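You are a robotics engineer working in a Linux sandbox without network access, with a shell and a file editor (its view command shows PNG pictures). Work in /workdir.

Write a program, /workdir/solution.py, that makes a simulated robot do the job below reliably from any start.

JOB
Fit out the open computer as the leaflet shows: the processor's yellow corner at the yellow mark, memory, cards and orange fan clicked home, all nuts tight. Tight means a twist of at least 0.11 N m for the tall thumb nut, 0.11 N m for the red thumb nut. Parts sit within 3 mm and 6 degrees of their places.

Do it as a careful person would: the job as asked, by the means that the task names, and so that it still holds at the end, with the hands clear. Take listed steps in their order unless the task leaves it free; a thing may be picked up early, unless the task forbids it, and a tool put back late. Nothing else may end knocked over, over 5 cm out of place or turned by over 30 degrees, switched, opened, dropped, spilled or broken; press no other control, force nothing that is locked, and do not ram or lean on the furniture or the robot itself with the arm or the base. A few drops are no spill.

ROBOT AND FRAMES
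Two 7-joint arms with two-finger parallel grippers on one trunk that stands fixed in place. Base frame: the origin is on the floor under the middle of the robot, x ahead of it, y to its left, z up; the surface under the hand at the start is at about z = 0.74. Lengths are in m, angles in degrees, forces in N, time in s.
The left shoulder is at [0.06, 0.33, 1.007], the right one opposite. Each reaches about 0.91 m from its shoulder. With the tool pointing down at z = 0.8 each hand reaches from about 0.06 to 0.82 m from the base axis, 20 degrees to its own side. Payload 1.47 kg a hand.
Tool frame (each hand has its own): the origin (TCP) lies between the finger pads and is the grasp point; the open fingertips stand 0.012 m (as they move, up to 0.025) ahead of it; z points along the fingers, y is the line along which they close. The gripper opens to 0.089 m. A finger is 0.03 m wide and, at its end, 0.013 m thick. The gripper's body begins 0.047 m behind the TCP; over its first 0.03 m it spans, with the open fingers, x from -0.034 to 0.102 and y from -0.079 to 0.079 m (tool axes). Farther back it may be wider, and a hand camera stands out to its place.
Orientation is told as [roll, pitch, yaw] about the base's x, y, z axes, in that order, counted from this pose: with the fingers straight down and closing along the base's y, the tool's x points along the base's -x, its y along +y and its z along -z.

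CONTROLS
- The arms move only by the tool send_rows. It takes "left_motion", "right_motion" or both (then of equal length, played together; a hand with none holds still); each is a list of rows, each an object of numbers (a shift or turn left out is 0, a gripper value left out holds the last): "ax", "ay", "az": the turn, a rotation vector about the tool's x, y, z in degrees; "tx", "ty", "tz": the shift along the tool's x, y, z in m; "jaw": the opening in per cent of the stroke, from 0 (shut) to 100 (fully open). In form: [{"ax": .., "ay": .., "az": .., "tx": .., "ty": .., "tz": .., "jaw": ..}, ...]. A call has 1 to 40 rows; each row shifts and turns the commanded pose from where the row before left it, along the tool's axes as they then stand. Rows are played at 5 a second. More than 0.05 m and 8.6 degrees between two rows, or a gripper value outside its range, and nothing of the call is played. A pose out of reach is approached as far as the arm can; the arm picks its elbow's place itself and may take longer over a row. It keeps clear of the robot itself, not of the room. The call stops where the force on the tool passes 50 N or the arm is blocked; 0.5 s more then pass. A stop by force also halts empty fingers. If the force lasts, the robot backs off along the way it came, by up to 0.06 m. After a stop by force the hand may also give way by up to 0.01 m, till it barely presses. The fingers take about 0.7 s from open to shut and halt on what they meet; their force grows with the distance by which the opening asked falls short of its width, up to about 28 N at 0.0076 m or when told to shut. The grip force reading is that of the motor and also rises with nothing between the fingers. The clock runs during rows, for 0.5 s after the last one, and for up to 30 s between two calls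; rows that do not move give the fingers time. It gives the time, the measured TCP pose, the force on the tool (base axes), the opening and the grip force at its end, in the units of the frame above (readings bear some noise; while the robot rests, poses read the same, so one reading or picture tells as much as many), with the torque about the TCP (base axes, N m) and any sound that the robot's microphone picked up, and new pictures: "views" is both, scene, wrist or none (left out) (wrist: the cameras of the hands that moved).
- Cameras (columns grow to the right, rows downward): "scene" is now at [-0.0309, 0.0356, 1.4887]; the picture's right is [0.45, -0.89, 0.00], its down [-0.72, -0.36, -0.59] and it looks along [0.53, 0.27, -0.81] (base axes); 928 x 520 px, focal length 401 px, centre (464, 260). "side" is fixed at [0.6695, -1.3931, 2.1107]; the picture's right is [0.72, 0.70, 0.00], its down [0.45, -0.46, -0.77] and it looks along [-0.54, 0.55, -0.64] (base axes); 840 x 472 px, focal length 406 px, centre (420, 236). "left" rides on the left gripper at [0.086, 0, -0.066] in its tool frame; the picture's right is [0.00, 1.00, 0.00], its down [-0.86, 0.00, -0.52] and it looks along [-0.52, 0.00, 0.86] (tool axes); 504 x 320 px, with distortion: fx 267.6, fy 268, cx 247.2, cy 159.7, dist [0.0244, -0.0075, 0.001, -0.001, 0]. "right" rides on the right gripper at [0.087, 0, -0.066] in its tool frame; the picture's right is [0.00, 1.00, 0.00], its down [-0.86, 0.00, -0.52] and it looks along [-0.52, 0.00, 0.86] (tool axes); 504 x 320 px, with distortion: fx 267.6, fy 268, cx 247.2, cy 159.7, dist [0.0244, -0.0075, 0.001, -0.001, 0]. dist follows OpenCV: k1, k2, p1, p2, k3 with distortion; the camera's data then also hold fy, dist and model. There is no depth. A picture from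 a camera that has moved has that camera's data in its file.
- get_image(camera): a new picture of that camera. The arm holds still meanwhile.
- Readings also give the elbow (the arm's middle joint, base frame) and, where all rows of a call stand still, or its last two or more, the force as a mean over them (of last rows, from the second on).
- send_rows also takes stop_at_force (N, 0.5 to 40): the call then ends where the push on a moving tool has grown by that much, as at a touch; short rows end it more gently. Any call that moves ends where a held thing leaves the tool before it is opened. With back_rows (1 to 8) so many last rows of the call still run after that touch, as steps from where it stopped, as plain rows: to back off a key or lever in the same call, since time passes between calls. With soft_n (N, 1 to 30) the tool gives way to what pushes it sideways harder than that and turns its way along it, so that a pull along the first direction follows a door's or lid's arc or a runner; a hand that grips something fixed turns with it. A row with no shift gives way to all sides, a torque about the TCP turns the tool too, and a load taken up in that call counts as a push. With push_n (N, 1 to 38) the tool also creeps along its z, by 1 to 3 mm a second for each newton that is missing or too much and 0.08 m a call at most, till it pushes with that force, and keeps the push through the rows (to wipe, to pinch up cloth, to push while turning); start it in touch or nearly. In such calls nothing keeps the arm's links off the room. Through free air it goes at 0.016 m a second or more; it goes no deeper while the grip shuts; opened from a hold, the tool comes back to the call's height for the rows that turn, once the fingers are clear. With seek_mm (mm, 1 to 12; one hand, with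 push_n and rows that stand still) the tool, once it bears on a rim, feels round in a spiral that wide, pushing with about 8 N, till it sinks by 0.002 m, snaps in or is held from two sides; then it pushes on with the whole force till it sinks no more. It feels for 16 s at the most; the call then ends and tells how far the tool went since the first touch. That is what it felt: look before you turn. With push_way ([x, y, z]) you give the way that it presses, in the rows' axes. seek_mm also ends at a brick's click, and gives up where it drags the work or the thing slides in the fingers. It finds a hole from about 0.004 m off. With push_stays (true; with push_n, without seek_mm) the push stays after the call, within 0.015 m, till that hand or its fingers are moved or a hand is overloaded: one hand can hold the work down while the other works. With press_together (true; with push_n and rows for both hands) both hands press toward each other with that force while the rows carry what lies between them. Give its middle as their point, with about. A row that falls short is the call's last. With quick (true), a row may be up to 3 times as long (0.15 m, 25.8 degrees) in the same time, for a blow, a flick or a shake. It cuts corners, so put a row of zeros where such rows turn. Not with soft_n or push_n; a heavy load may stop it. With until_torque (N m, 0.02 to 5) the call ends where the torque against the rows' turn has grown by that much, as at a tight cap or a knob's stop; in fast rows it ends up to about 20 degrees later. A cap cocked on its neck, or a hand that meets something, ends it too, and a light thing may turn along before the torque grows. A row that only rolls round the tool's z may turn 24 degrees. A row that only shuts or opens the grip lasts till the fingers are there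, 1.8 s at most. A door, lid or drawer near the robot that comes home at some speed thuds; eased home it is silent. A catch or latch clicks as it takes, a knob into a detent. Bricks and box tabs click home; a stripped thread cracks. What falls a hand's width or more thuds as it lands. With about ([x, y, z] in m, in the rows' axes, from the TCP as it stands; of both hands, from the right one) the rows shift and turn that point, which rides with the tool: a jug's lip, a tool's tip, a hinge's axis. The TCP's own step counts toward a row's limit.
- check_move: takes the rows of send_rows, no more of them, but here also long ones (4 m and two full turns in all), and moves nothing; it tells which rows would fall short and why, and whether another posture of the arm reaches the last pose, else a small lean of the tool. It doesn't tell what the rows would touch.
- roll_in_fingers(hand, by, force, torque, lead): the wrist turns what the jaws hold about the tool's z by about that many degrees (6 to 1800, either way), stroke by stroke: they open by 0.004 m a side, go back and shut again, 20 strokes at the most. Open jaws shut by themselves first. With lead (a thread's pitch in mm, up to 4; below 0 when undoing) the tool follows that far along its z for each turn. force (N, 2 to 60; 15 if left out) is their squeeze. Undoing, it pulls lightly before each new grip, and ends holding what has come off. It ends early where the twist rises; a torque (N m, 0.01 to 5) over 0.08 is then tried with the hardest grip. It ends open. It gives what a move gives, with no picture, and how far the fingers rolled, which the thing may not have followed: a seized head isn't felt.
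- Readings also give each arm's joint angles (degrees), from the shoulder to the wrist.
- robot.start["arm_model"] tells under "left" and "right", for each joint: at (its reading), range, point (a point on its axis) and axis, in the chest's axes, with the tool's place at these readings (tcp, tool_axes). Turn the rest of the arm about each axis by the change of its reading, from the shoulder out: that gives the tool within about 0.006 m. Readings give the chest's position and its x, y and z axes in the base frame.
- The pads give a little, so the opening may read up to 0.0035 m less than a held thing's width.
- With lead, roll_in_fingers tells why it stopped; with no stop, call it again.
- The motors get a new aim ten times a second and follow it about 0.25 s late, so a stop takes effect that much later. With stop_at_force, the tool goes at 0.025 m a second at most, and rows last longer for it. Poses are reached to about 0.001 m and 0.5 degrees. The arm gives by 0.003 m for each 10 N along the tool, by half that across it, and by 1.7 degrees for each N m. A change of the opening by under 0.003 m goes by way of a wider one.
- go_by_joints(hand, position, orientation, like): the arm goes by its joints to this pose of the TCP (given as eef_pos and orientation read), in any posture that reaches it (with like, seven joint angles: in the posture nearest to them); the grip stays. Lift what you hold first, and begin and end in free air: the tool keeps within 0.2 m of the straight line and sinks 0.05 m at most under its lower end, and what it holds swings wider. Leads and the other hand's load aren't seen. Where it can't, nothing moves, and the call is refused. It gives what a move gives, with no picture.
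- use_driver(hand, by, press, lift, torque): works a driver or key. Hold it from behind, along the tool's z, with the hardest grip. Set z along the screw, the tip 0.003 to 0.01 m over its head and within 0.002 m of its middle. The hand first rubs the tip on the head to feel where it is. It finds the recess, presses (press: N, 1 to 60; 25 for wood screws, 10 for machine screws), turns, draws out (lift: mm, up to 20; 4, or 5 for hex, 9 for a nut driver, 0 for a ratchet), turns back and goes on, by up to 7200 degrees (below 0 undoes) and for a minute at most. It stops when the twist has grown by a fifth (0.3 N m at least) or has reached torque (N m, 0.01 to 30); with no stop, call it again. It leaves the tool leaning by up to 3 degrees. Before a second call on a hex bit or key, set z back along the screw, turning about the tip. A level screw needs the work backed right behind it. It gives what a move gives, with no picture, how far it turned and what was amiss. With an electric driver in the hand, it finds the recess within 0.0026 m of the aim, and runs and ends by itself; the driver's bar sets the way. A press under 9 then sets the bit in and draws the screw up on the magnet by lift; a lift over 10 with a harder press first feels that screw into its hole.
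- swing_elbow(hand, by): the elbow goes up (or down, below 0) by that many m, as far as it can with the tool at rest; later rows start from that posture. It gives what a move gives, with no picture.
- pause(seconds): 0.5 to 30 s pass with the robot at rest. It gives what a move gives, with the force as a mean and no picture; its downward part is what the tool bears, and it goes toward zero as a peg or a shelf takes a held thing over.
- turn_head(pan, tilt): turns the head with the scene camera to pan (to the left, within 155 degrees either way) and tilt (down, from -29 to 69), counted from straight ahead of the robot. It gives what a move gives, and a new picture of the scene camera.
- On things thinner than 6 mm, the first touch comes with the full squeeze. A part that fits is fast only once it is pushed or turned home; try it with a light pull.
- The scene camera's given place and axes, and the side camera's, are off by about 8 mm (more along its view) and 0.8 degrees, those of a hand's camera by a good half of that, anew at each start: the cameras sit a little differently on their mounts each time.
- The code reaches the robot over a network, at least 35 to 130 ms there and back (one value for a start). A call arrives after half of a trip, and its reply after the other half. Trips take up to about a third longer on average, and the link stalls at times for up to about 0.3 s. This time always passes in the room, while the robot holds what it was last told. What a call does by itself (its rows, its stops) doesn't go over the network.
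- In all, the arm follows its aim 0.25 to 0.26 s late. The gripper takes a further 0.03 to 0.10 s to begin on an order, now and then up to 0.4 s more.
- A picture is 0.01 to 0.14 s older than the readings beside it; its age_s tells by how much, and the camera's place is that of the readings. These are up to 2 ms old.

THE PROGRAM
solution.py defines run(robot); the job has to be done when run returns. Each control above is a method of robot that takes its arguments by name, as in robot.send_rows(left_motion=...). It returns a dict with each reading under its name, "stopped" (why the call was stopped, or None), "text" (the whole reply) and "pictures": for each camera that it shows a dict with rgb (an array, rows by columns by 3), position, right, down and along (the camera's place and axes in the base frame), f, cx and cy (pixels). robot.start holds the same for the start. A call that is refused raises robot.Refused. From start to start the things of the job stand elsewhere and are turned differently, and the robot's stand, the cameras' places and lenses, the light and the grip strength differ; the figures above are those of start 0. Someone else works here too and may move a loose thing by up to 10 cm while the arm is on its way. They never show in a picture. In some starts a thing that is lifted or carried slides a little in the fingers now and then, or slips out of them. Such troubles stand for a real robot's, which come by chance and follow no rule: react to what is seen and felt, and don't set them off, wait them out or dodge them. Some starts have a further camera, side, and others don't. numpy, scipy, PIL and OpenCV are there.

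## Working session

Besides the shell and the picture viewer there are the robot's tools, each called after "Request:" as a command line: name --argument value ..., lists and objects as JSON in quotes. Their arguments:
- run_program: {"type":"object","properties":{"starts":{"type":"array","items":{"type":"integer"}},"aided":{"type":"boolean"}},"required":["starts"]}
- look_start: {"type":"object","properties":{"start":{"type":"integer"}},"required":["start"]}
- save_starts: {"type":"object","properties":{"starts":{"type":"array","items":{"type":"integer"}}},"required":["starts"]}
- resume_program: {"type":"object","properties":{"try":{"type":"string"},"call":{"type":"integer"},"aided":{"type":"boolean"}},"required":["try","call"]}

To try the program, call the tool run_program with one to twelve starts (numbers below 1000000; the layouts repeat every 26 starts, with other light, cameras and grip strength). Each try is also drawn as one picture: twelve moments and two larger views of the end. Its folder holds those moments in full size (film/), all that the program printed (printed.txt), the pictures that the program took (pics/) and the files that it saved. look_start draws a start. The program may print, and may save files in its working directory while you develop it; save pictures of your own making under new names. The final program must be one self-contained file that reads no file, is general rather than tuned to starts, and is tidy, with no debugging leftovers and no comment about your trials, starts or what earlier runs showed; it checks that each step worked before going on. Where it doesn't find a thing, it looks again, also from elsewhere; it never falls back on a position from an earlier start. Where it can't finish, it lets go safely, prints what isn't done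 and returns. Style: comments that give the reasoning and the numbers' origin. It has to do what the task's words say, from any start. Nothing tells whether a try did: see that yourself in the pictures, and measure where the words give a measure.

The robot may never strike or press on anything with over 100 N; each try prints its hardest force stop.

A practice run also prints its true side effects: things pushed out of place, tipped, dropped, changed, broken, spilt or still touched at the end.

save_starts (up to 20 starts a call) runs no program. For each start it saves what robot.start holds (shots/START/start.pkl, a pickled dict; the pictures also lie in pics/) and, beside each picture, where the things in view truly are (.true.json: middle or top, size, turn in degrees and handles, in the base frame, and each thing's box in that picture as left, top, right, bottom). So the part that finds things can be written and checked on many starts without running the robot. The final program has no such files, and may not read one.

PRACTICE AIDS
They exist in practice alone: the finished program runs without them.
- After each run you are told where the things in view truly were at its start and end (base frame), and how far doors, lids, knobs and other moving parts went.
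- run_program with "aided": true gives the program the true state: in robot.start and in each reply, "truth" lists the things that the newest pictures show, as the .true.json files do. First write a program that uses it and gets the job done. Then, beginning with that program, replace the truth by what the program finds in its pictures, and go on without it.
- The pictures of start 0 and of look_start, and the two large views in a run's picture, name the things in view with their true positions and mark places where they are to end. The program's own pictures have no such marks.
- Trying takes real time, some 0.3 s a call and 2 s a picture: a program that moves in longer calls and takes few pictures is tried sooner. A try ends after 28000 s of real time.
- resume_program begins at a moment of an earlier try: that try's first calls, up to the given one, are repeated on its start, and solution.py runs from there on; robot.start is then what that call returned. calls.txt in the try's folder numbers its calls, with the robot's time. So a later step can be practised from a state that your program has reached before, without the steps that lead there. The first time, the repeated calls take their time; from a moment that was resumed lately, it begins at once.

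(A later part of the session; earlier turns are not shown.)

```bash
cd /workdir && cat src/55_parts.py src/70_plan.py
```

```text
# ------------------------------------------------------------- handling parts
# A grip is the tool's pose in a part's frame.  One on a block under 7 mm high is `thin`:
# there the fingertips feel for what bears the part.
GRIP = np.dtype([('T', float, (4, 4)), ('width', float), ('cost', float), ('thin', bool)])
PAD = np.array([(x, 0, z) for x in np.arange(-14, 15, 2) for z in np.arange(-29, 0, 2)])  # from the tip


def pinch(model, across, sides, x, y, z, depths=(9, 14, 22, 32), spins=(0,)):
    """Grips that close along `across` on this block of the model and come in from its `sides`."""
    block = box(ANY, x, y, z)
    half, middle = block.half[0], block.T[0, :3, 3]
    width, grips = 2 * half @ np.abs(across), []
    for side in sides:
        along = np.cross(across, side)
        deep, long = 2 * half @ np.abs(side), half @ np.abs(along)
        offsets = (0,) if long < 12 or deep < 5 else np.array([0, -1, 1]) * (8 if long < 28 else long - 16)
        for depth, lean, offset, sign in itertools.product(
                set(np.minimum(depths, deep - (1.5 if deep < 7 else 3))), np.radians(range(-60, 61, 15)), offsets, (1, -1)):
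            tip = frame(along * np.sin(lean) - side * np.cos(lean), sign * across,
                        middle + side * (deep / 2 - depth + 14 * abs(np.sin(lean))))
            pad = apply(tip, PAD) - middle
            pad = pad[pad @ side < deep / 2]
            shift = along * (offset - np.mean(pad @ along))
            area = 4 * np.sum(np.abs((pad + shift) @ along) < long)
            cost = 60 / np.sqrt(area) + abs(offset) / 50 + abs(lean) / 2  # a wide patch holds best
            grips.append((shifted(tip, shift) @ pose(-fingertip(width) * Z), width, cost, deep < 7))
    grips = np.array(grips, GRIP)
    grips = grips[clearance(gripper(width + 1), grips['T'], model.solids, -60 * grips['T'][:, :3, 2]) > 0.15]
    grips, count = np.tile(grips, len(spins)), len(grips)
    grips['T'] = spin(Z, np.repeat(spins, count)) @ grips['T']
    return grips


class Kind:
    """How one kind of part is handled.

    pinches  the arguments of pinch() for each block that can be gripped
    rests    its axes that may point up when it is put down on the table
    depth    how far it sinks into its place, in mm
    push     the force that seats it, in N; with `clicks`, until it clicks
    fall     from how far above its seat it may be let go, in mm
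    lean     the most that the tool may lean while putting it in, in degrees
    turns    the turns about z under which it fits its place alike
    twins    other turns under which it looks and fits alike
    """

    def __init__(self, model, pinches, rests, depth, push=6, clicks=False, fall=1.5, lean=45, turns=(0, 180), twins=()):
        self.grips = np.concatenate([pinch(model, *arguments) for arguments in pinches])
        self.grips['cost'] -= self.grips['cost'].min()
        self.depth, self.push, self.clicks, self.fall, self.lean = depth, push, clicks, fall, lean
        self.turns, self.twins = spin(Z, turns), pose(turn=[0 * Z, *twins])
        self.rests = np.array([at_rest(Thing(model, inverse(frame(up, np.roll(up, 2))))) for up in rests])
        self.round = len(turns) > 4
        self.pairs = None  # the cost of a handover from each grip to each other one, once it is needed


AXES = (Z, -Z, X, -X, Y, -Y)
ABOUT_Y, ROUND = AXES[:4], range(0, 180, 30)
KINDS = {model: Kind(model, *arguments, **more) for model, arguments, more in (
    (PROCESSOR, ([(across, (Z, -Z), 19, 19, 2.25) for across in (X, Y)], (Z, -Z), 4),
     dict(push=3, fall=4, lean=0, turns=(0,))),
    (SINK, ([(across, (Z, -Z), 27, 27, (-11, 17.6), (14, 22)) for across in (X, Y)]
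            + [(X, (Y, -Y), 27, 27, (-11, 17.6), (14,))], (Z, -Z, Y, -Y), 8.5), dict(lean=30)),
    (TALL_NUT, ([(Y, (Z, X, -X), 8.7, 8.7, (7, 23), (22,), ROUND), (Y, (-Z,), 5.1, 5.1, (-23.5, -1), (22,), ROUND)],
                (Z, X), 6), dict(lean=0, turns=range(0, 360, 30))),
    (RED_NUT, ([(Y, (Z,), 10.5, 10.5, (-4.5, 9.5), (22,), ROUND), (Y, (-Z,), 10.5, 10.5, (-10, 9.5), (22,), ROUND),
                (Y, (X, -X), 10.5, 10.5, (2, 9.5), (22,), ROUND)], (Z, -Z, X), 6), dict(lean=0, turns=range(0, 360, 30))),
    (TOP_FAN, ([(across, (Z, -Z), 29.7, 29.7, 9.4, (14,)) for across in (X, Y)], AXES, 5),
     dict(push=15, clicks=True, lean=30, turns=(0, 90, 180, 270))),
    (MEMORY, ([(X, (Z,), 3.1, 46, (-9, 16.5), (14, 20)), (X, (-Z, Y, -Y), 3.1, 66.2, (-9, 16.5), (14, 20)),
               (Z, (X, -X), 3.1, 66.2, 16.5)], (X, -X), 4),
     dict(push=15, clicks=True, lean=30)),
    (NETWORK, ([(Y, (Z, -Z, X), (-1.9, 24), (-1.6, 6.4), (-2.4, 23.3), (14, 22)),
                (X, (-Y,), (-36.5, 24), (-1.6, 4.8), (-2.4, 23.3)), (X, (Y,), 36.5, (-4, 6.4), 24),
                (Z, (Y,), (2, 23.2), (-4, 6.4), (-32, 28)), (Z, (Y,), (-26, -8), (-4, 6.4), (-24.6, 28))], (Y, -Y), 4), dict(push=15, clicks=True, turns=(0,))),
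    (GRAPHICS, ([(Y, (Z, -Z, X), (-42, 52), (-8.4, 6.4), (-20, 24.6), (14, 22, 32)),
                 (Z, (-Y,), (-42, 52), (-8.3, 4.8), (-20, 24.6), (14,)),
                 (Z, (Y,), (-33.9, 49.1), (-6, 6.4), (-32, 27.7)), (Z, (Y,), (-62, -44), (-6, 6.4), (-24.6, 27.7))], (Y, -Y), 4), dict(push=15, clicks=True, turns=(0,))),
    (CASE_FAN, ([(X, (Z, Y, -Y), 12.4, 29.5, 29.6, (14, 22, 32)), (Y, (Z, X, -X), 12.4, 29.5, 29.6, (14, 22))], AXES, 20),
     dict(fall=3, twins=(90 * X, 180 * X, -90 * X))),
    (DISK, ([(Y, ABOUT_Y, 50, 4.75, 35, (14, 22, 32)), (Z, (Y, -Y), 50, 4.75, 35)], (Y, -Y), 25), dict(fall=9)),
    (BAR, ([(X, (Z, -Z), 9, 60, 5.05), (Z, (X, -X), 9, 40, 5.05, (14,))], ABOUT_Y, 16), dict(fall=3, twins=(180 * X,))),
    (SUPPLY, ([(Y, ABOUT_Y, 74.8, 20.05, 41, (22, 32, 42)), (Z, (Y, -Y), 74.8, 20.05, 41, (32,))], AXES, 17), dict(fall=3)))}

# The leaflet's steps: each part with the place of its middle in the case's frame.  Of the disks
# the middle one goes first, while there is still room for the fingers on both sides of it.
STEPS = [(model, pose(home)) for model, home in (
    (PROCESSOR, (*SOCKET, 17)), (SINK, (*SOCKET, 37)), (TALL_NUT, (-31, 7.6, 50)), (TALL_NUT, (-131, 7.6, 50)),
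    (TOP_FAN, (*SOCKET, 60.5)), (MEMORY, (-1.7, 7.6, 31)), (MEMORY, (22.3, 7.6, 31)),
    (NETWORK, (-124.7, -118.4, 46)), (GRAPHICS, (-88.5, -74.3, 46)),
    (CASE_FAN, (121.3, -16.4, 37)), (CASE_FAN, (121.3, -92.9, 37)),
    (DISK, (94.3, 69.7, 42)), (DISK, (94.3, 45.7, 42)), (DISK, (94.3, 93.7, 42)), (BAR, (66.3, 69.7, 82)),
    (RED_NUT, (66.3, 21.5, 97)), (RED_NUT, (66.3, 117.9, 97)), (SUPPLY, (-80.8, 102, 48)))]
# ------------------------------------------------------------------- planning
# Costs are in points; one point is about as bad as 30 degrees of lean or a gap of only 2 mm.
PUT_DOWN, OTHER_HAND, FAILED = 6, 1, 4


def gaps(tools, width, fixed):
    """The room for a gripper that comes and goes open along its axis, and shut straight up.

    Moves are guarded, so the last 3 mm along the fingers need not be free.
    """
    tools = tools @ pose(-3 * Z)
    return np.minimum(clearance(gripper(width + 6), tools, fixed, -150 * tools[:, :3, 2], 8),
                      clearance(gripper(width), tools, fixed, 150 * Z, 8))


def ease(parts, grips, fixed, hands=(), lean=58):
    """The cost of taking or leaving a part at these poses by these grips: for each hand, or for any."""
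    tools = parts @ grips['T']
    shape, widths = tools.shape[:-2], np.broadcast_to(grips['width'], tools.shape[:-2]).ravel()
    lever = norm((tools @ pose(15 * Z) - parts)[..., :2, 3]).ravel()
    tools = tools.reshape(-1, 4, 4)
    tilt = angle(tools[:, :3, 2], -Z)
    cost = np.where(tilt < lean + 7, (tilt / 30) ** 2 + lever / 25, np.inf)
    reach = [np.maximum(hand.arm.excess(tools)[0], hand.arm.excess(shifted(tools, 35 * Z))[0]) < 0 for hand in hands]
    for width in np.unique(widths):
        some = np.flatnonzero(np.isfinite(cost) & (widths == width) & (np.any(reach, 0) if hands else True))
        gap = gaps(tools[some], width, fixed)
        cost[some] += np.where(gap < -0.5, np.inf, np.interp(gap, (0, 2, 6), (4, 1, 0)))
    costs = np.where(reach, cost, np.inf) if hands else cost[None]
    for hand, cost in zip(hands, costs):
        some = np.flatnonzero(np.isfinite(cost))
        if len(some):
            T = tools[some]
            ends = [hand.arm.within_reach(end) for end in (shifted(T, 120 * Z), T @ pose(-150 * Z))]
            cost[some] += hand.arm.course(fixed, T, *ends)[1].min(1)
    return costs.reshape(len(costs), *shape)


def ease_down(parts, grips, fixed, hands=()):
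    """As ease, for putting a part down; if need be it may drop the last 6 mm."""
    cost = ease(shifted(parts, Z), grips, fixed, hands)
    return cost if np.isfinite(cost).all() else np.minimum(cost, 5 + ease(shifted(parts, 7 * Z), grips, fixed, hands))


def apart(grip, grips):
    """The cost of a second hand taking the part by each of the grips while the first has it by `grip`."""
    gap = np.full(len(grips), -1.0)
    for width in np.unique(grips['width']):
        some = np.flatnonzero((grips['width'] == width) & (angle(grips['T'][:, :3, 2], grip['T'][:3, 2]) > 55))
        gap[some] = clearance(gripper(width + 9), grips['T'][some], gripper(grip['width'] + 7).at(grip['T']), enough=8)
    return np.where(gap < 1, np.inf, np.interp(gap, (1, 3, 8), (4, 1.5, 0)))


def grip_of(hand):
    """The grip by which the hand has its load: the planned one, unless the load has plainly slid."""
    grip, slid = hand.grip[None].copy(), hand.load.T @ hand.grip['T']
    if norm(slid[:3, 3]) > 4 or norm(turn_of(slid)) > 7:
        grip['T'] = inverse(hand.load.T)
    return grip


class Plan:
    """What it costs to get a part to its home from each grip of each hand, by value iteration.

    From a grip, the part can be put in, put down on the table to be gripped anew, or handed over.
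    """

    def __init__(self, bench, model, home):
        self.bench, self.model, self.kind, self.home = bench, model, KINDS[model], home
        self.grips = self.kind.grips
        self.put_down = PUT_DOWN
        self.hand_over = 6 + 400 / model.radius  # the smaller the part, the less room there is for two grippers
        self.rests = self.rest_costs(self.grips)
        self.refresh()

    def refresh(self):
        self.inserts = self.insert_costs(self.grips).min(1)
        self.iterate()

    def insert_costs(self, grips):
        """By hand, by the turn in which the part goes in, and by grip."""
        bench = self.bench
        fixed = bench.obstacles(*(t for t in bench.known if t.model.loose and t.seat is None and t.model is self.model))
        height = -2.5 if self.kind.clicks else self.kind.fall  # for a click the last 3 mm must be free as well
        homes = shifted(bench.case.T @ self.home @ self.kind.turns, height * Z)
        return ease(homes[:, None], grips, fixed, bench.hands, self.kind.lean)

    def rest_costs(self, grips):
        """By the side on which the part lies on a bare table, and by grip."""
        return ease_down(self.kind.rests[:, None], grips, FLOOR)[0]

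    def iterate(self):
        fresh = self.grips['cost'] + np.array([[0], [OTHER_HAND]])
        self.onward = fresh + self.inserts  # for each hand that has just taken each grip
        for _ in range(3):
            self.regrip = self.put_down + (self.rests + self.onward.min(0)).min(1, keepdims=True)
            value = np.minimum(self.inserts, (self.rests + self.regrip).min(0))
            if self.kind.pairs is not None:
                value = np.minimum(value, self.hand_over + (self.kind.pairs + self.onward[::-1, None]).min(2))
            self.onward = fresh + value

    def allow_handover(self):
        """The table of all pairs of grips takes seconds, so it is only made when it is needed."""
        if self.kind.pairs is None:
            self.kind.pairs = np.array([apart(grip, self.grips) for grip in self.grips], np.float32)
            self.iterate()

    def doubts(self, thing):
        """Extra cost for each hand's grips that are like ones which have failed on this thing."""
        cost = np.zeros(self.onward.shape)
        for hand, grip in thing.failed:
            unlike = np.min([norm((self.grips['T'] - T)[:, :3].reshape(-1, 12) * np.tile([1, 1, 1, 0.03], 3))
                             for T in grip['T'] @ spin(Z, (0, 180))], 0)
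            cost[self.bench.hands.index(hand)] += FAILED * np.exp(-(unlike / 0.4) ** 2)
        return cost

    def pick(self, thing, *without, aside=False):
        """The cheapest cost, hand and grip to take the thing: to go home, or only to be put `aside`."""
        bench = self.bench
        onward = self.doubts(thing) + (self.grips['cost'] + self.rests.min(0) if aside else self.onward)
        some = np.flatnonzero(np.isfinite(onward.min(0)))
        grips = np.tile(self.grips[some], (6 if self.kind.round else 1, 1))  # a nut can be gripped at any spin
        grips['T'] = spin(Z, 5 * np.arange(len(grips))[:, None]) @ grips['T']
        cost = onward[:, None, some] + ease(thing.T, grips, bench.obstacles(thing, *without), bench.hands)
        h, *g = np.unravel_index(cost.argmin(), cost.shape)
        return cost.min(), bench.hands[h], grips[tuple(g)]

    def spot(self, hand, aside=False):
        """The cost and pose of the best place on the table to put the hand's load down."""
        bench, grip = self.bench, grip_of(hand)
        costs = self.rest_costs(grip)[:, 0] + (0 if aside else self.regrip[:, 0])
        best = np.inf, None
        fixed = Solids.join([bench.obstacles(), *bench.bumps])
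        grid = floor_grid(bench.x + (50, -50), bench.y + (50, -50), 25).reshape(-1, 3) * (1, 1, 0)
        for r in np.argsort(costs)[:3]:
            if costs[r] >= best[0] - 2:
                break
            parts = (pose(grid)[:, None] @ spin(Z, range(0, 360, 30)) @ self.kind.rests[r]).reshape(-1, 4, 4)
            parts = parts[hand.arm.excess(parts @ grip['T'])[0] < -5]
            room, edge = bench.room_at(self.model, parts, fixed, 100 * Z)
            cost = (self.put_down + np.interp(room, (7, 15, 50), (99, 1.5, 0)) + np.interp(edge, (10, 20, 70), (99, 1.5, 0))
                    + norm((parts - hand.tool)[:, :2, 3]) / 600)
            # What it costs to go on from there is bounded by reach alone, and the most promising are worked out.
            onward = np.zeros(self.onward.shape) if aside else self.onward
            some = np.argsort(self.rests[r] + onward.min(0))[:40]
            tools = parts[:, None] @ self.grips['T'][some]
            bound = cost + np.min([np.where(h.arm.excess(tools)[0] < -5, (self.rests[r] + o)[some], 50).min(1)
                                   for h, o in zip(bench.hands, onward)], 0) + self.rest_costs(grip)[r, 0]
            for few in np.array_split(np.argsort(bound)[:1500], 25):
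                if not len(few) or bound[few[0]] > min(best[0] - 1, 90):
                    break
                total = cost[few] + ease_down(parts[few], grip, fixed, [hand])[0]
                few, total = few[total < best[0]], total[total < best[0]]
                total += (ease(parts[few, None], self.grips[some], fixed, bench.hands) + onward[:, None, some]).min((0, 2))
                if len(few) and total.min() < min(best[0], 90):
                    best = total.min(), parts[few[total.argmin()]]
        return best

    def meeting(self, giver):
        """The cost of handing the load over, the pose of the part for it, and the taker's grip.

        The tools point at each other across the robot's y axis, over the table and not high above it.
        """
        bench, held, taker = self.bench, grip_of(giver)[0], self.bench.other(giver)
        costs = self.hand_over + apart(held, self.grips) + (self.onward + self.doubts(giver.load))[bench.hands.index(taker)]
        fixed = Solids.join([CLUTTER, bench.obstacles()])
        spots = pose([(max(bench.x[0] + 130, 440), y, HIGH + z) for y in (20, 120) for z in (70, 130)])
        turns = (spots[:, None, None] @ spin(Z, (0, 30, -30))[:, None] @ spin(Y, range(0, 360, 30))).reshape(-1, 4, 4)
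        best = np.inf, None, None
        for g in np.argsort(costs)[:12]:
            if costs[g] >= best[0] - 1.5:
                break
            grip = self.grips[g]
            across = unit(grip['T'][:3, 2] - held['T'][:3, 2]) * (1 if giver is bench.left else -1)
            parts = turns @ inverse(frame(unit(np.cross(across, (0.36, 0.48, 0.8))), across))
            cost, arms = costs[g] + (parts[:, 2, 3] - HIGH) / 200, []
            for hand, G in ((giver, held), (taker, grip)):
                tools = parts @ G['T']
                joints, strain = hand.arm.course(fixed, tools, tools @ pose(-APART * Z))
                cost += strain.min(1) + (1 + tools[:, 2, 2]) + 99 * (hand.arm.excess(tools)[0] > 0)
                cost += 99 * (clearance(gripper(G['width']), tools, fixed, -APART * tools[:, :3, 2]) < 12)
                arms.append([(hand.arm, q) for q in joints[range(len(parts)), strain.argmin(1)]])
            for k in np.argsort(cost)[:10]:
                one, two = (arm.solids(q) for arm, q in (a[k] for a in arms))
                if cost[k] < min(best[0], 90) and clearance(one, np.eye(4), two)[0] > 20:
                    best = cost[k], parts[k], grip
        return best
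```

```bash
cd /workdir && cat src/00_head.py src/50_arms.py src/60_bench.py
```

```text
"""Fit out the open computer as its leaflet shows.

Every thing on the table has a model made of a few coloured solids.  The hand
cameras are calibrated on the case, the models are fitted to their pictures, and
the same models keep the grippers clear of everything.  Each part is then taken
home in a loop of look, plan, act and check, so a part that was moved, has slid
or has fallen is simply found and planned for again.

Lengths are in mm and poses are 4 x 4 matrices; only class Hand speaks to the
robot, in its metres.
"""
import itertools

import cv2
import numpy as np
from scipy.spatial import ConvexHull
from scipy.spatial.transform import Rotation

cv2.setNumThreads(1)
TABLE = 740.0  # height of the table top, from the task
X, Y, Z = np.eye(3)
RANDOM = np.random.default_rng(0)
# ----------------------------------------------------------------------- arms
DOWN = np.diag([-1.0, 1, -1, 1])  # the tool at roll, pitch and yaw 0
STROKE = 89.0
MOUNT = pose((86.4, 0, -65.7), -31.14 * Y) @ spin(Z, 90)  # where the robot takes a hand's camera to be


class Mishap(Exception):
    """A step went otherwise than planned; the work loop looks again and plans anew."""


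class Refusal(Mishap):
    """The robot would not take an order, and nothing moved."""


def tool_pose(position, angles):
    return pose(position, Rotation.from_euler('xyz', angles, degrees=True).as_rotvec(degrees=True)) @ DOWN


def camera_pose(picture):
    along = unit(np.array(picture['along']))
    return frame(along, unit(np.cross(along, picture['right'])), 1000 * np.array(picture['position']))


def gripper(width):
    return Solids.join([fingers(min(width, STROKE)), PALM, CAMERA])


def limb(start, end, radius):
    way = unit(end - start)
    across = unit(np.cross(way, np.eye(3)[np.abs(way).argmin()]))
    return rod(ANY, radius, 0, 0, (-radius, norm(end - start) + radius)).at(frame(way, across, start))


class Arm:
    """The kinematics of one arm, from the robot's own model of it."""

    def __init__(self, start, name):
        model = start['arm_model'][name]
        chest = frame(*np.array(start['chest axes'])[[2, 1]], 1000 * np.array(start['chest position']))
        self.at, self.limits = np.array(model['at']), np.array(model['range']).T
        self.points = apply(chest, 1000 * np.array(model['point']))
        self.axes = unit(np.array(model['axis']) @ chest[:3, :3].T)
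        self.first = chest @ frame(*np.array(model['tool_axes'])[[2, 1]], 1000 * np.array(model['tcp']))
        self.shoulder, elbow, wrist = self.points[[1, 3, 5]]
        self.roll_sign = np.sign(self.axes[6] @ self.first[:3, 2])
        forearm = self.axes[4] * np.sign(self.axes[4] @ (wrist - elbow))
        bulge = wrist + 52 * self.axes[5] * np.sign(self.axes[5] @ np.cross(Z, wrist - self.shoulder) * self.shoulder[1])
        # Upper arm, forearm, its bulge on the outer side and wrist, each by the last joint that moves it.
        self.limbs = {2: limb(self.shoulder, elbow, 60), 3: limb(wrist - 340 * forearm, wrist, 48),
                      4: limb(bulge - 90 * forearm, bulge, 42),
                      5: limb(wrist, self.first[:3, 3] - 247 * self.first[:3, 2], 45)}

    def links(self, joints):
        """How each of the seven links is displaced at these joint angles."""
        steps = pose(self.points) @ pose(turn=(joints - self.at)[..., None] * self.axes) @ pose(-self.points)
        return np.stack(list(itertools.accumulate(np.moveaxis(steps, -3, 0), np.matmul)), -3)

    def tool(self, joints):
        return self.links(joints)[..., 6, :, :] @ self.first

    def solids(self, joints):
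        links = self.links(joints)
        return Solids.join([solid.at(links[k]) for k, solid in self.limbs.items()])

    def room(self, joints, fixed):
        """The gap between the lower arm and the solids, up to 10 mm, at each of these joint angles."""
        links = self.links(joints)
        gaps = [clearance(self.limbs[k], links[..., k, :, :], fixed, enough=10) for k in (3, 4, 5)]
        return np.min(gaps, 0).reshape(joints.shape[:-1])

    def excess(self, tools):
        """How far the poses are out of reach, and the way from the shoulder to their wrists.

        The wrist lies 247 mm behind the TCP and 76 mm off the tool's axis.  The straight arm
        is 649 mm long; 643 leaves the elbow bent by some 15 degrees.
        """
        wrist = tools[..., :3, 3] - 247 * tools[..., :3, 2] - self.shoulder
        along = np.sum(wrist * tools[..., :3, 2], -1)
        return np.hypot(along, norm(np.cross(wrist, tools[..., :3, 2])) - 76) - 643, wrist

    def within_reach(self, tools):
        excess, wrist = self.excess(tools)
        return shifted(tools, -1.1 * np.maximum(excess, 0)[..., None] * unit(wrist * (1, 1, 0)))

    def postures(self, tools):
        """For each pose, joint angles with three places of the elbow, and their strain (inf: none).

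        Five joints set the TCP and the tool's axis (damped least squares); the last one rolls it.
        """
        excess, wrist = self.excess(tools)
        joints = np.tile([[-0.8 * swivel, 17, swivel, 92, 0, 69, 0] for swivel in (0, 25, -25)], (len(tools), 1, 1))
        joints[..., 0] += np.degrees(np.arctan2(wrist[:, 1:2], wrist[:, :1])) * np.sign(self.axes[0, 2])
        goal, free = tools[:, None], np.array([1, 1, 0, 1, 1, 1, 0])[:, None]
        for _ in range(18):
            links = self.links(joints)
            now = links[..., 6:, :, :] @ self.first
            axes = np.einsum('...kij,kj->...ki', links[..., :3, :3], self.axes)
            points = np.einsum('...kij,kj->...ki', links[..., :3, :3], self.points) + links[..., :3, 3]
            J = free * np.concatenate([np.cross(axes, now[..., :3, 3] - points), np.cross(axes, 250 * now[..., :3, 2])], -1)
            miss = goal - now[..., 0, :, :]
            miss = np.concatenate([miss[..., :3, 3], 250 * miss[..., :3, 2]], -1)
            step = np.degrees(np.linalg.solve(J @ np.swapaxes(J, -1, -2) + 100 * np.eye(7), J @ miss[..., None])[..., 0])
            joints += step / np.maximum(np.abs(step).max(-1, keepdims=True) / 30, 1)
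        roll = inverse(self.tool(joints)) @ goal
        joints[..., 6] = self.roll_sign * np.degrees(np.arctan2(roll[..., 1, 0], roll[..., 0, 0]))
        # Rows need some room in every joint, and a wrist that is neither straight nor folded up.
        valid = ((norm(miss) < 3) & (excess[:, None] < 1)
                 & (np.abs(joints - self.limits.mean(0)) < np.ptp(self.limits, axis=0) / 2 - 12).all(-1))
        strain = (np.abs(joints[..., 2]) / 100 + np.interp(joints[..., 5], (-20, 5, 30, 115, 140), (9, 2, 0, 0, 9))
                  + np.interp(np.abs(joints[..., 4]), (70, 140), (0, 2)) + np.interp(excess, (-33, -8, 0), (0, 0.7, 1.5))[:, None])
        return joints, np.where(valid & (strain < 9), strain, np.inf)

    def course(self, fixed, *tools):
        """As postures, for the first of several stacks of poses that rows pass through, clear of `fixed`."""
        joints, strain = (a.reshape(len(tools), -1, *a.shape[1:]) for a in self.postures(np.vstack(tools)))
        free = (np.ptp(joints, axis=0).max(-1) < 100) & (self.room(joints, fixed).min(0) > 6)
        return joints[0], np.where(free, strain.mean(0), np.inf)


class Hand:
    """One arm with its gripper and camera.  `readings` is shared by both hands."""

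    def __init__(self, robot, name, readings):
        self.robot, self.name, self.readings = robot, name, readings
        self.arm = Arm(robot.start, name)
        self.aim = self.tool  # the commanded pose, from which rows count
        self.meant = self.aim  # the pose last asked for, which may be out of reach
        self.mount, self.gain = MOUNT.copy(), np.ones(3)
        self.load = self.grip = None
        self.pops = 0  # how often a part that had clicked home was heard to come out again

    @property
    def tool(self):
        return tool_pose(1000 * np.array(self.readings[self.name + '_eef_pos']), self.readings[self.name + '_orientation'])

    @property
    def joints(self):
        return np.array(self.readings[self.name + '_joint angles'])

    @property
    def width(self):
        return float(np.clip(1000 * self.readings[self.name + '_width'], 0, STROKE))

    def body(self):
        """The gripper and its load, in the tool's frame."""
        return Solids.join([gripper(self.width)] + ([self.load.model.solids.at(self.load.T)] if self.load else []))

    def heard(self, words):
        return words in self.readings['text']

    def hold(self, thing, grip, T):
        self.load, self.grip = thing, grip
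        thing.hand, thing.T, thing.seat, thing.fast, thing.views = self, T, None, False, []

    def let_go(self):
        thing, self.load = self.load, None
        thing.hand, thing.T, thing.sure = None, self.tool @ thing.T, False
        return thing

    def call(self, control, aim=None, **arguments):
        """Give an order that moves this hand, by plan to `aim`; returns whether it was stopped."""
        try:
            self.readings.update(getattr(self.robot, control)(**arguments))
        except self.robot.Refused as reason:
            raise Refusal(f'the robot refused: {reason}') from reason
        self.pops += self.heard('pop')
        stopped = bool(self.readings['stopped']) or self.heard('leant on')
        self.aim = self.tool if stopped or aim is None else aim
        if self.load and (self.heard('left the tool') or self.width < self.grip['width'] * 0.4):
            thing = self.let_go()
            thing.lose()
            raise Mishap(f'the {thing.model.name} slipped out of the fingers')
        return stopped

    def send(self, rows, aim=None, **more):
        return self.call('send_rows', aim, **{self.name + '_motion': rows}, **more)

    def go(self, goal, joints, halvings=3):
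        """Go by the joints.  With a load the robot refuses some long swings that it takes in halves."""
        angles = Rotation.from_matrix((goal @ DOWN)[:3, :3]).as_euler('xyz', degrees=True)
        try:
            stopped = self.call('go_by_joints', goal, hand=self.name, position=(goal[:3, 3] / 1000).tolist(),
                                orientation=angles.tolist(), like=joints.tolist())
        except Refusal:
            if not halvings or np.abs(joints - self.joints).max() < 20:
                raise
            middle = (self.joints + joints) / 2
            self.go(self.arm.tool(middle), middle, halvings - 1)
            return self.go(goal, joints, halvings - 1)
        if stopped:
            raise Mishap('the arm was stopped on its way')

    def follow(self, path, **more):
        """Play rows through these poses; where the tool may give way, its aim is where it ends."""
        steps = inverse(np.vstack([self.aim[None], path[:-1]])) @ path
        rows = [dict(zip(('tx', 'ty', 'tz', 'ax', 'ay', 'az'), row))
                for row in np.hstack([steps[:, :3, 3] / 1000, turn_of(steps)]).tolist()]
        return self.send(rows, None if 'push_n' in more else path[-1], **more)

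    def slide(self, goal, touch=None, step=10):
        """Go straight to the goal in rows of `step` mm; returns whether a push of `touch` N stopped it.

        Where the line is out of reach, even at its start, the tool keeps as near to it as it can.
        """
        start = self.meant if np.allclose(self.arm.within_reach(self.meant), self.aim, atol=0.01) else self.aim
        way, self.meant = difference(goal, start), goal
        count = min(int(max(norm(way[:3]) / step, norm(way[3:]) / 6)) + 1, 40)
        path = self.arm.within_reach(nudged(start, np.outer(np.arange(1, count + 1) / count, way)))
        return self.follow(path, **({'stop_at_force': touch} if touch else {}))

    def jaw(self, width):
        self.send([{'jaw': float(min(100 * width / STROKE, 100))}], self.aim)

    def pushing(self, force, way=-Z):
        """The arguments for a call that keeps up this force in this direction (base axes)."""
        return dict(push_n=force, push_way=(way @ self.aim[:3, :3]).tolist())

    def ease_off(self):
        """Give way after a push, which leaves the commanded pose 0.6 mm deeper than the tool for each N."""
        self.send([{}] * 6, soft_n=1, **self.pushing(3))

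    def picture(self):
        return self.robot.get_image(camera=self.name)['pictures'][self.name]
# ------------------------------------------------------------------ the bench
HIGH = TABLE + 120  # hands travel above this; the tallest things, the red nuts, end 107 mm up
APART = 140  # go_by_joints refuses to bring the two hands much closer than this
FAR = 3000
FLOOR, CLUTTER = (box(ANY, FAR, FAR, (0, top)) for top in (TABLE, HIGH - 12))
PARKED = {'left': tool_pose((350, 550, 1120), (0, 0, 90)), 'right': tool_pose((300, -350, 1150), (0, 0, 90))}
# Three poses from which the left camera takes in all of the table ahead of its shoulder.
OVERVIEW = [tool_pose((455, 275, 1100), (0, 0, 40)), tool_pose((485, 355, 1100), (0, 0, -40)),
            tool_pose((480, 300, 1110), (0, 20, 180))]
# The tool's turns for looking at what lies on the table, and for looking in under the other gripper.
FROM_ABOVE, FROM_ASIDE = ((spin(Z, range(0, 360, 30))[:, None] @ pose(turn=leans) @ DOWN).reshape(-1, 4, 4) for leans in (
    [-15 * Y, 0 * Y, 15 * Y, 30 * Y, 10 * Y + 20 * X, 10 * Y - 20 * X], [-15 * Y, -30 * Y, -45 * Y]))
# Joint steps that lift the tool and that draw it in, both without tilting it.
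LIFT, TUCK = np.array([[0, -1, 0, 0, 0, 1, 0], [0, -1, 0, 1, 0, 0, 0]])


class Bench:
    """Both hands and all that is known of the table, with the ways to move among it."""

    def __init__(self, robot):
        readings = dict(robot.start)
        self.robot = robot
        self.hands = self.left, self.right = [Hand(robot, name, readings) for name in PARKED]
        self.case, self.leaflet, self.rack = Thing(CASE), Thing(LEAFLET), Thing(RACK)
        self.things = [self.case, self.leaflet, self.rack] + [Thing(model) for model in (  # the large ones are sought first
            PEG_BOARD, *sorted((model for model, _ in STEPS), key=lambda m: -m.area * len(m.skin)))]
        self.trunk = Solids.join([rod(ANY, 75, *hand.arm.shoulder[:2], (0, 900)) for hand in self.hands])
        self.room = Solids.join([FLOOR, self.trunk])
        self.x = self.y = None  # the table's extent
        self.bumps = []  # solids where a part that was being put down met something unseen

    @property
    def known(self):
        return [t for t in self.things if t.T is not None]

    def other(self, hand):
        return self.hands[hand is self.left]

    def place(self, thing):
        return thing.place({hand: hand.tool for hand in self.hands})

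    def carry_seated(self):
        for thing in self.things:
            if thing.seat is not None:
                thing.T = self.case.T @ thing.seat

    def obstacles(self, *but):
        solids = [t.model.solids.at(t.T) for t in self.known if t not in but and not t.hand]
        if self.x is not None and self.leaflet.T is None:  # it leans somewhere at the back of the table
            solids.append(box(ANY, (self.x[0] + 430, FAR), FAR, TABLE + 310))
        return Solids.join([self.room] + solids)

    def room_at(self, model, poses, fixed, sweep):
        """For a part at these poses on the table: the gap to what stands there, and to the table's edge."""
        corners = apply(poses, model.corners)[..., :2]
        edge = np.minimum(corners - (self.x[0], self.y[0]), (self.x[1], self.y[1]) - corners).min((1, 2))
        return clearance(model.solids, poses, fixed[fixed.corners()[..., 2].max(1) > TABLE + 1], sweep, 50), edge

    def under_leaflet(self, spot):
        return self.leaflet.T is not None and clearance(box(ANY, 3, 3, 3), pose(spot), solids_of([self.leaflet]), 300 * Z)[0] < 0

    def set_table(self, extents):
        """Keep out of the walls, of a cabinet on the left, and of the things on the wooden table that adjoins
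        on the right: its cables, its row of boxes, a microphone, a webcam and another leaflet."""
        (x0, x1), (y0, y1), slab = *extents, (TABLE - 25, TABLE)
        tops = Model('table', [box(CLOTH, *extents, slab), box(VENEER, (x0, x1), (y0 - 40, y0 - 8), slab)], 1, loose=False)
        self.things[:int(self.x is not None)] = [Thing(tops, np.eye(4))]
        self.x, self.y = extents
        self.room = Solids.join([
            FLOOR, self.trunk, box(ANY, (x1, FAR), FAR, FAR), box(ANY, FAR, (y1 + 20, FAR), FAR),
            box(ANY, (-FAR, x0 - 150), (y1 - 330, FAR), TABLE + 160), box(ANY, FAR, (-FAR, y0 - 85), TABLE + 12),
            box(ANY, (x0 + 295, FAR), (-FAR, y0 - 45), TABLE + 65),
            box(ANY, (x0 + 330, x0 + 400), (y0 - 102, y0 - 64), TABLE + 222),
            box(ANY, (x0 + 300, FAR), (-FAR, y0 - 135), TABLE + 165), box(ANY, (x0 + 390, FAR), (-FAR, y0 - 210), TABLE + 305)])

    def passable(self, hand, start, end, fixed):
        """Whether the arm gets from one posture to the other, clear of everything.

        go_by_joints would take another way if this one strayed by 200 mm or sank by 50 mm.
        """
        share = np.linspace(0, 1, int(np.abs(end - start).max() / 4) + 3)[:, None]
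        joints = start + share * (end - start)
        tools = hand.arm.tool(joints)
        path = tools[:, :3, 3]
        if (norm(path - path[0] - share * (path[-1] - path[0])).max() > 150 or path[:, 2].min() < path[[0, -1], 2].min() - 35
                or np.any((end < hand.arm.limits[0]) | (end > hand.arm.limits[1]))):
            return False
        gaps = np.minimum(clearance(hand.body(), tools, fixed, enough=10), hand.arm.room(joints, fixed))
        return gaps.min() > min(8, gaps[0] - 1, gaps[-1] - 1) and gaps[-1] > 0

    def round_about(self, hand):
        """All that a travelling hand has to keep clear of."""
        other = self.other(hand)
        return Solids.join([CLUTTER, self.obstacles(), other.body().at(other.tool), other.arm.solids(other.joints)])

    def travel(self, hand, goal, *then, alone=True):
        """Take the hand through free air to the goal, in a posture from which rows reach the poses `then`.

        If it works `alone`, the other hand is parked first.
        """
        if alone:
            self.park(self.other(hand))
        fixed = self.round_about(hand)
        hand.meant, goal = goal, hand.arm.within_reach(goal)
        ends, strain = (a[0] for a in hand.arm.course(self.obstacles(), *(T[None] for T in (goal, *then))))
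        strain = strain + np.abs(ends - hand.joints).max(1) / 200
        detours = [lift * LIFT + tuck * TUCK for tuck in (0, 20, 40) for lift in (0, 6, 14)]
        routes = [(0, ())] + list(itertools.product(detours, ((0.5,), (0, 0.5, 1))))
        for end in ends[np.argsort(strain)[:np.isfinite(strain).sum()]]:
            for detour, shares in routes:
                stops = [hand.joints + share * (end - hand.joints) + detour for share in shares]
                if all(self.passable(hand, a, b, fixed) for a, b in zip([hand.joints] + stops, stops + [end])):
                    try:
                        for stop in stops:
                            hand.go(hand.arm.tool(stop), stop)
                        return hand.go(goal, end)
                    except Refusal:  # even from close by: it is the posture, not the way
                        break
        # The robot may have turned a joint right round; it finds its own way back, near where the tool is.
        above = hand.arm.within_reach(shifted(hand.aim, 60 * Z + 30 * unit(hand.arm.shoulder - hand.aim[:3, 3])))
        usual = hand.arm.postures(above[None])[0][0, 0]
        if np.abs(usual - hand.joints)[:6].max() > 120:
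            hand.go(above, usual)
        raise Mishap('there is no free way for the arm')

    def park(self, hand):
        if norm(hand.tool[:3, 3] - PARKED[hand.name][:3, 3]) > 20:
            self.travel(hand, PARKED[hand.name], alone=False)

    def gate(self, hand, tool, way):
        """The pose along `way` from the tool pose at which the hand and its load are high enough to travel."""
        low = apply(tool, hand.body().corners().reshape(-1, 3))[:, 2].min()
        return shifted(tool, way * max(HIGH + 4 - low, 0) / max(way[2], 0.4))

    def rise(self, hand):
        """Up to travelling height: a load goes straight up, empty fingers back along their own axis."""
        beside = not hand.load and norm((hand.aim - self.other(hand).aim)[:3, 3]) < APART - 20
        gate = self.gate(hand, hand.aim @ pose(-APART * beside * Z), Z if hand.load else -hand.aim[:3, 2])
        if norm((gate - hand.aim)[:3, 3]) > 6 and hand.slide(gate, touch=16):
            raise Mishap('the hand caught on something as it rose')
```

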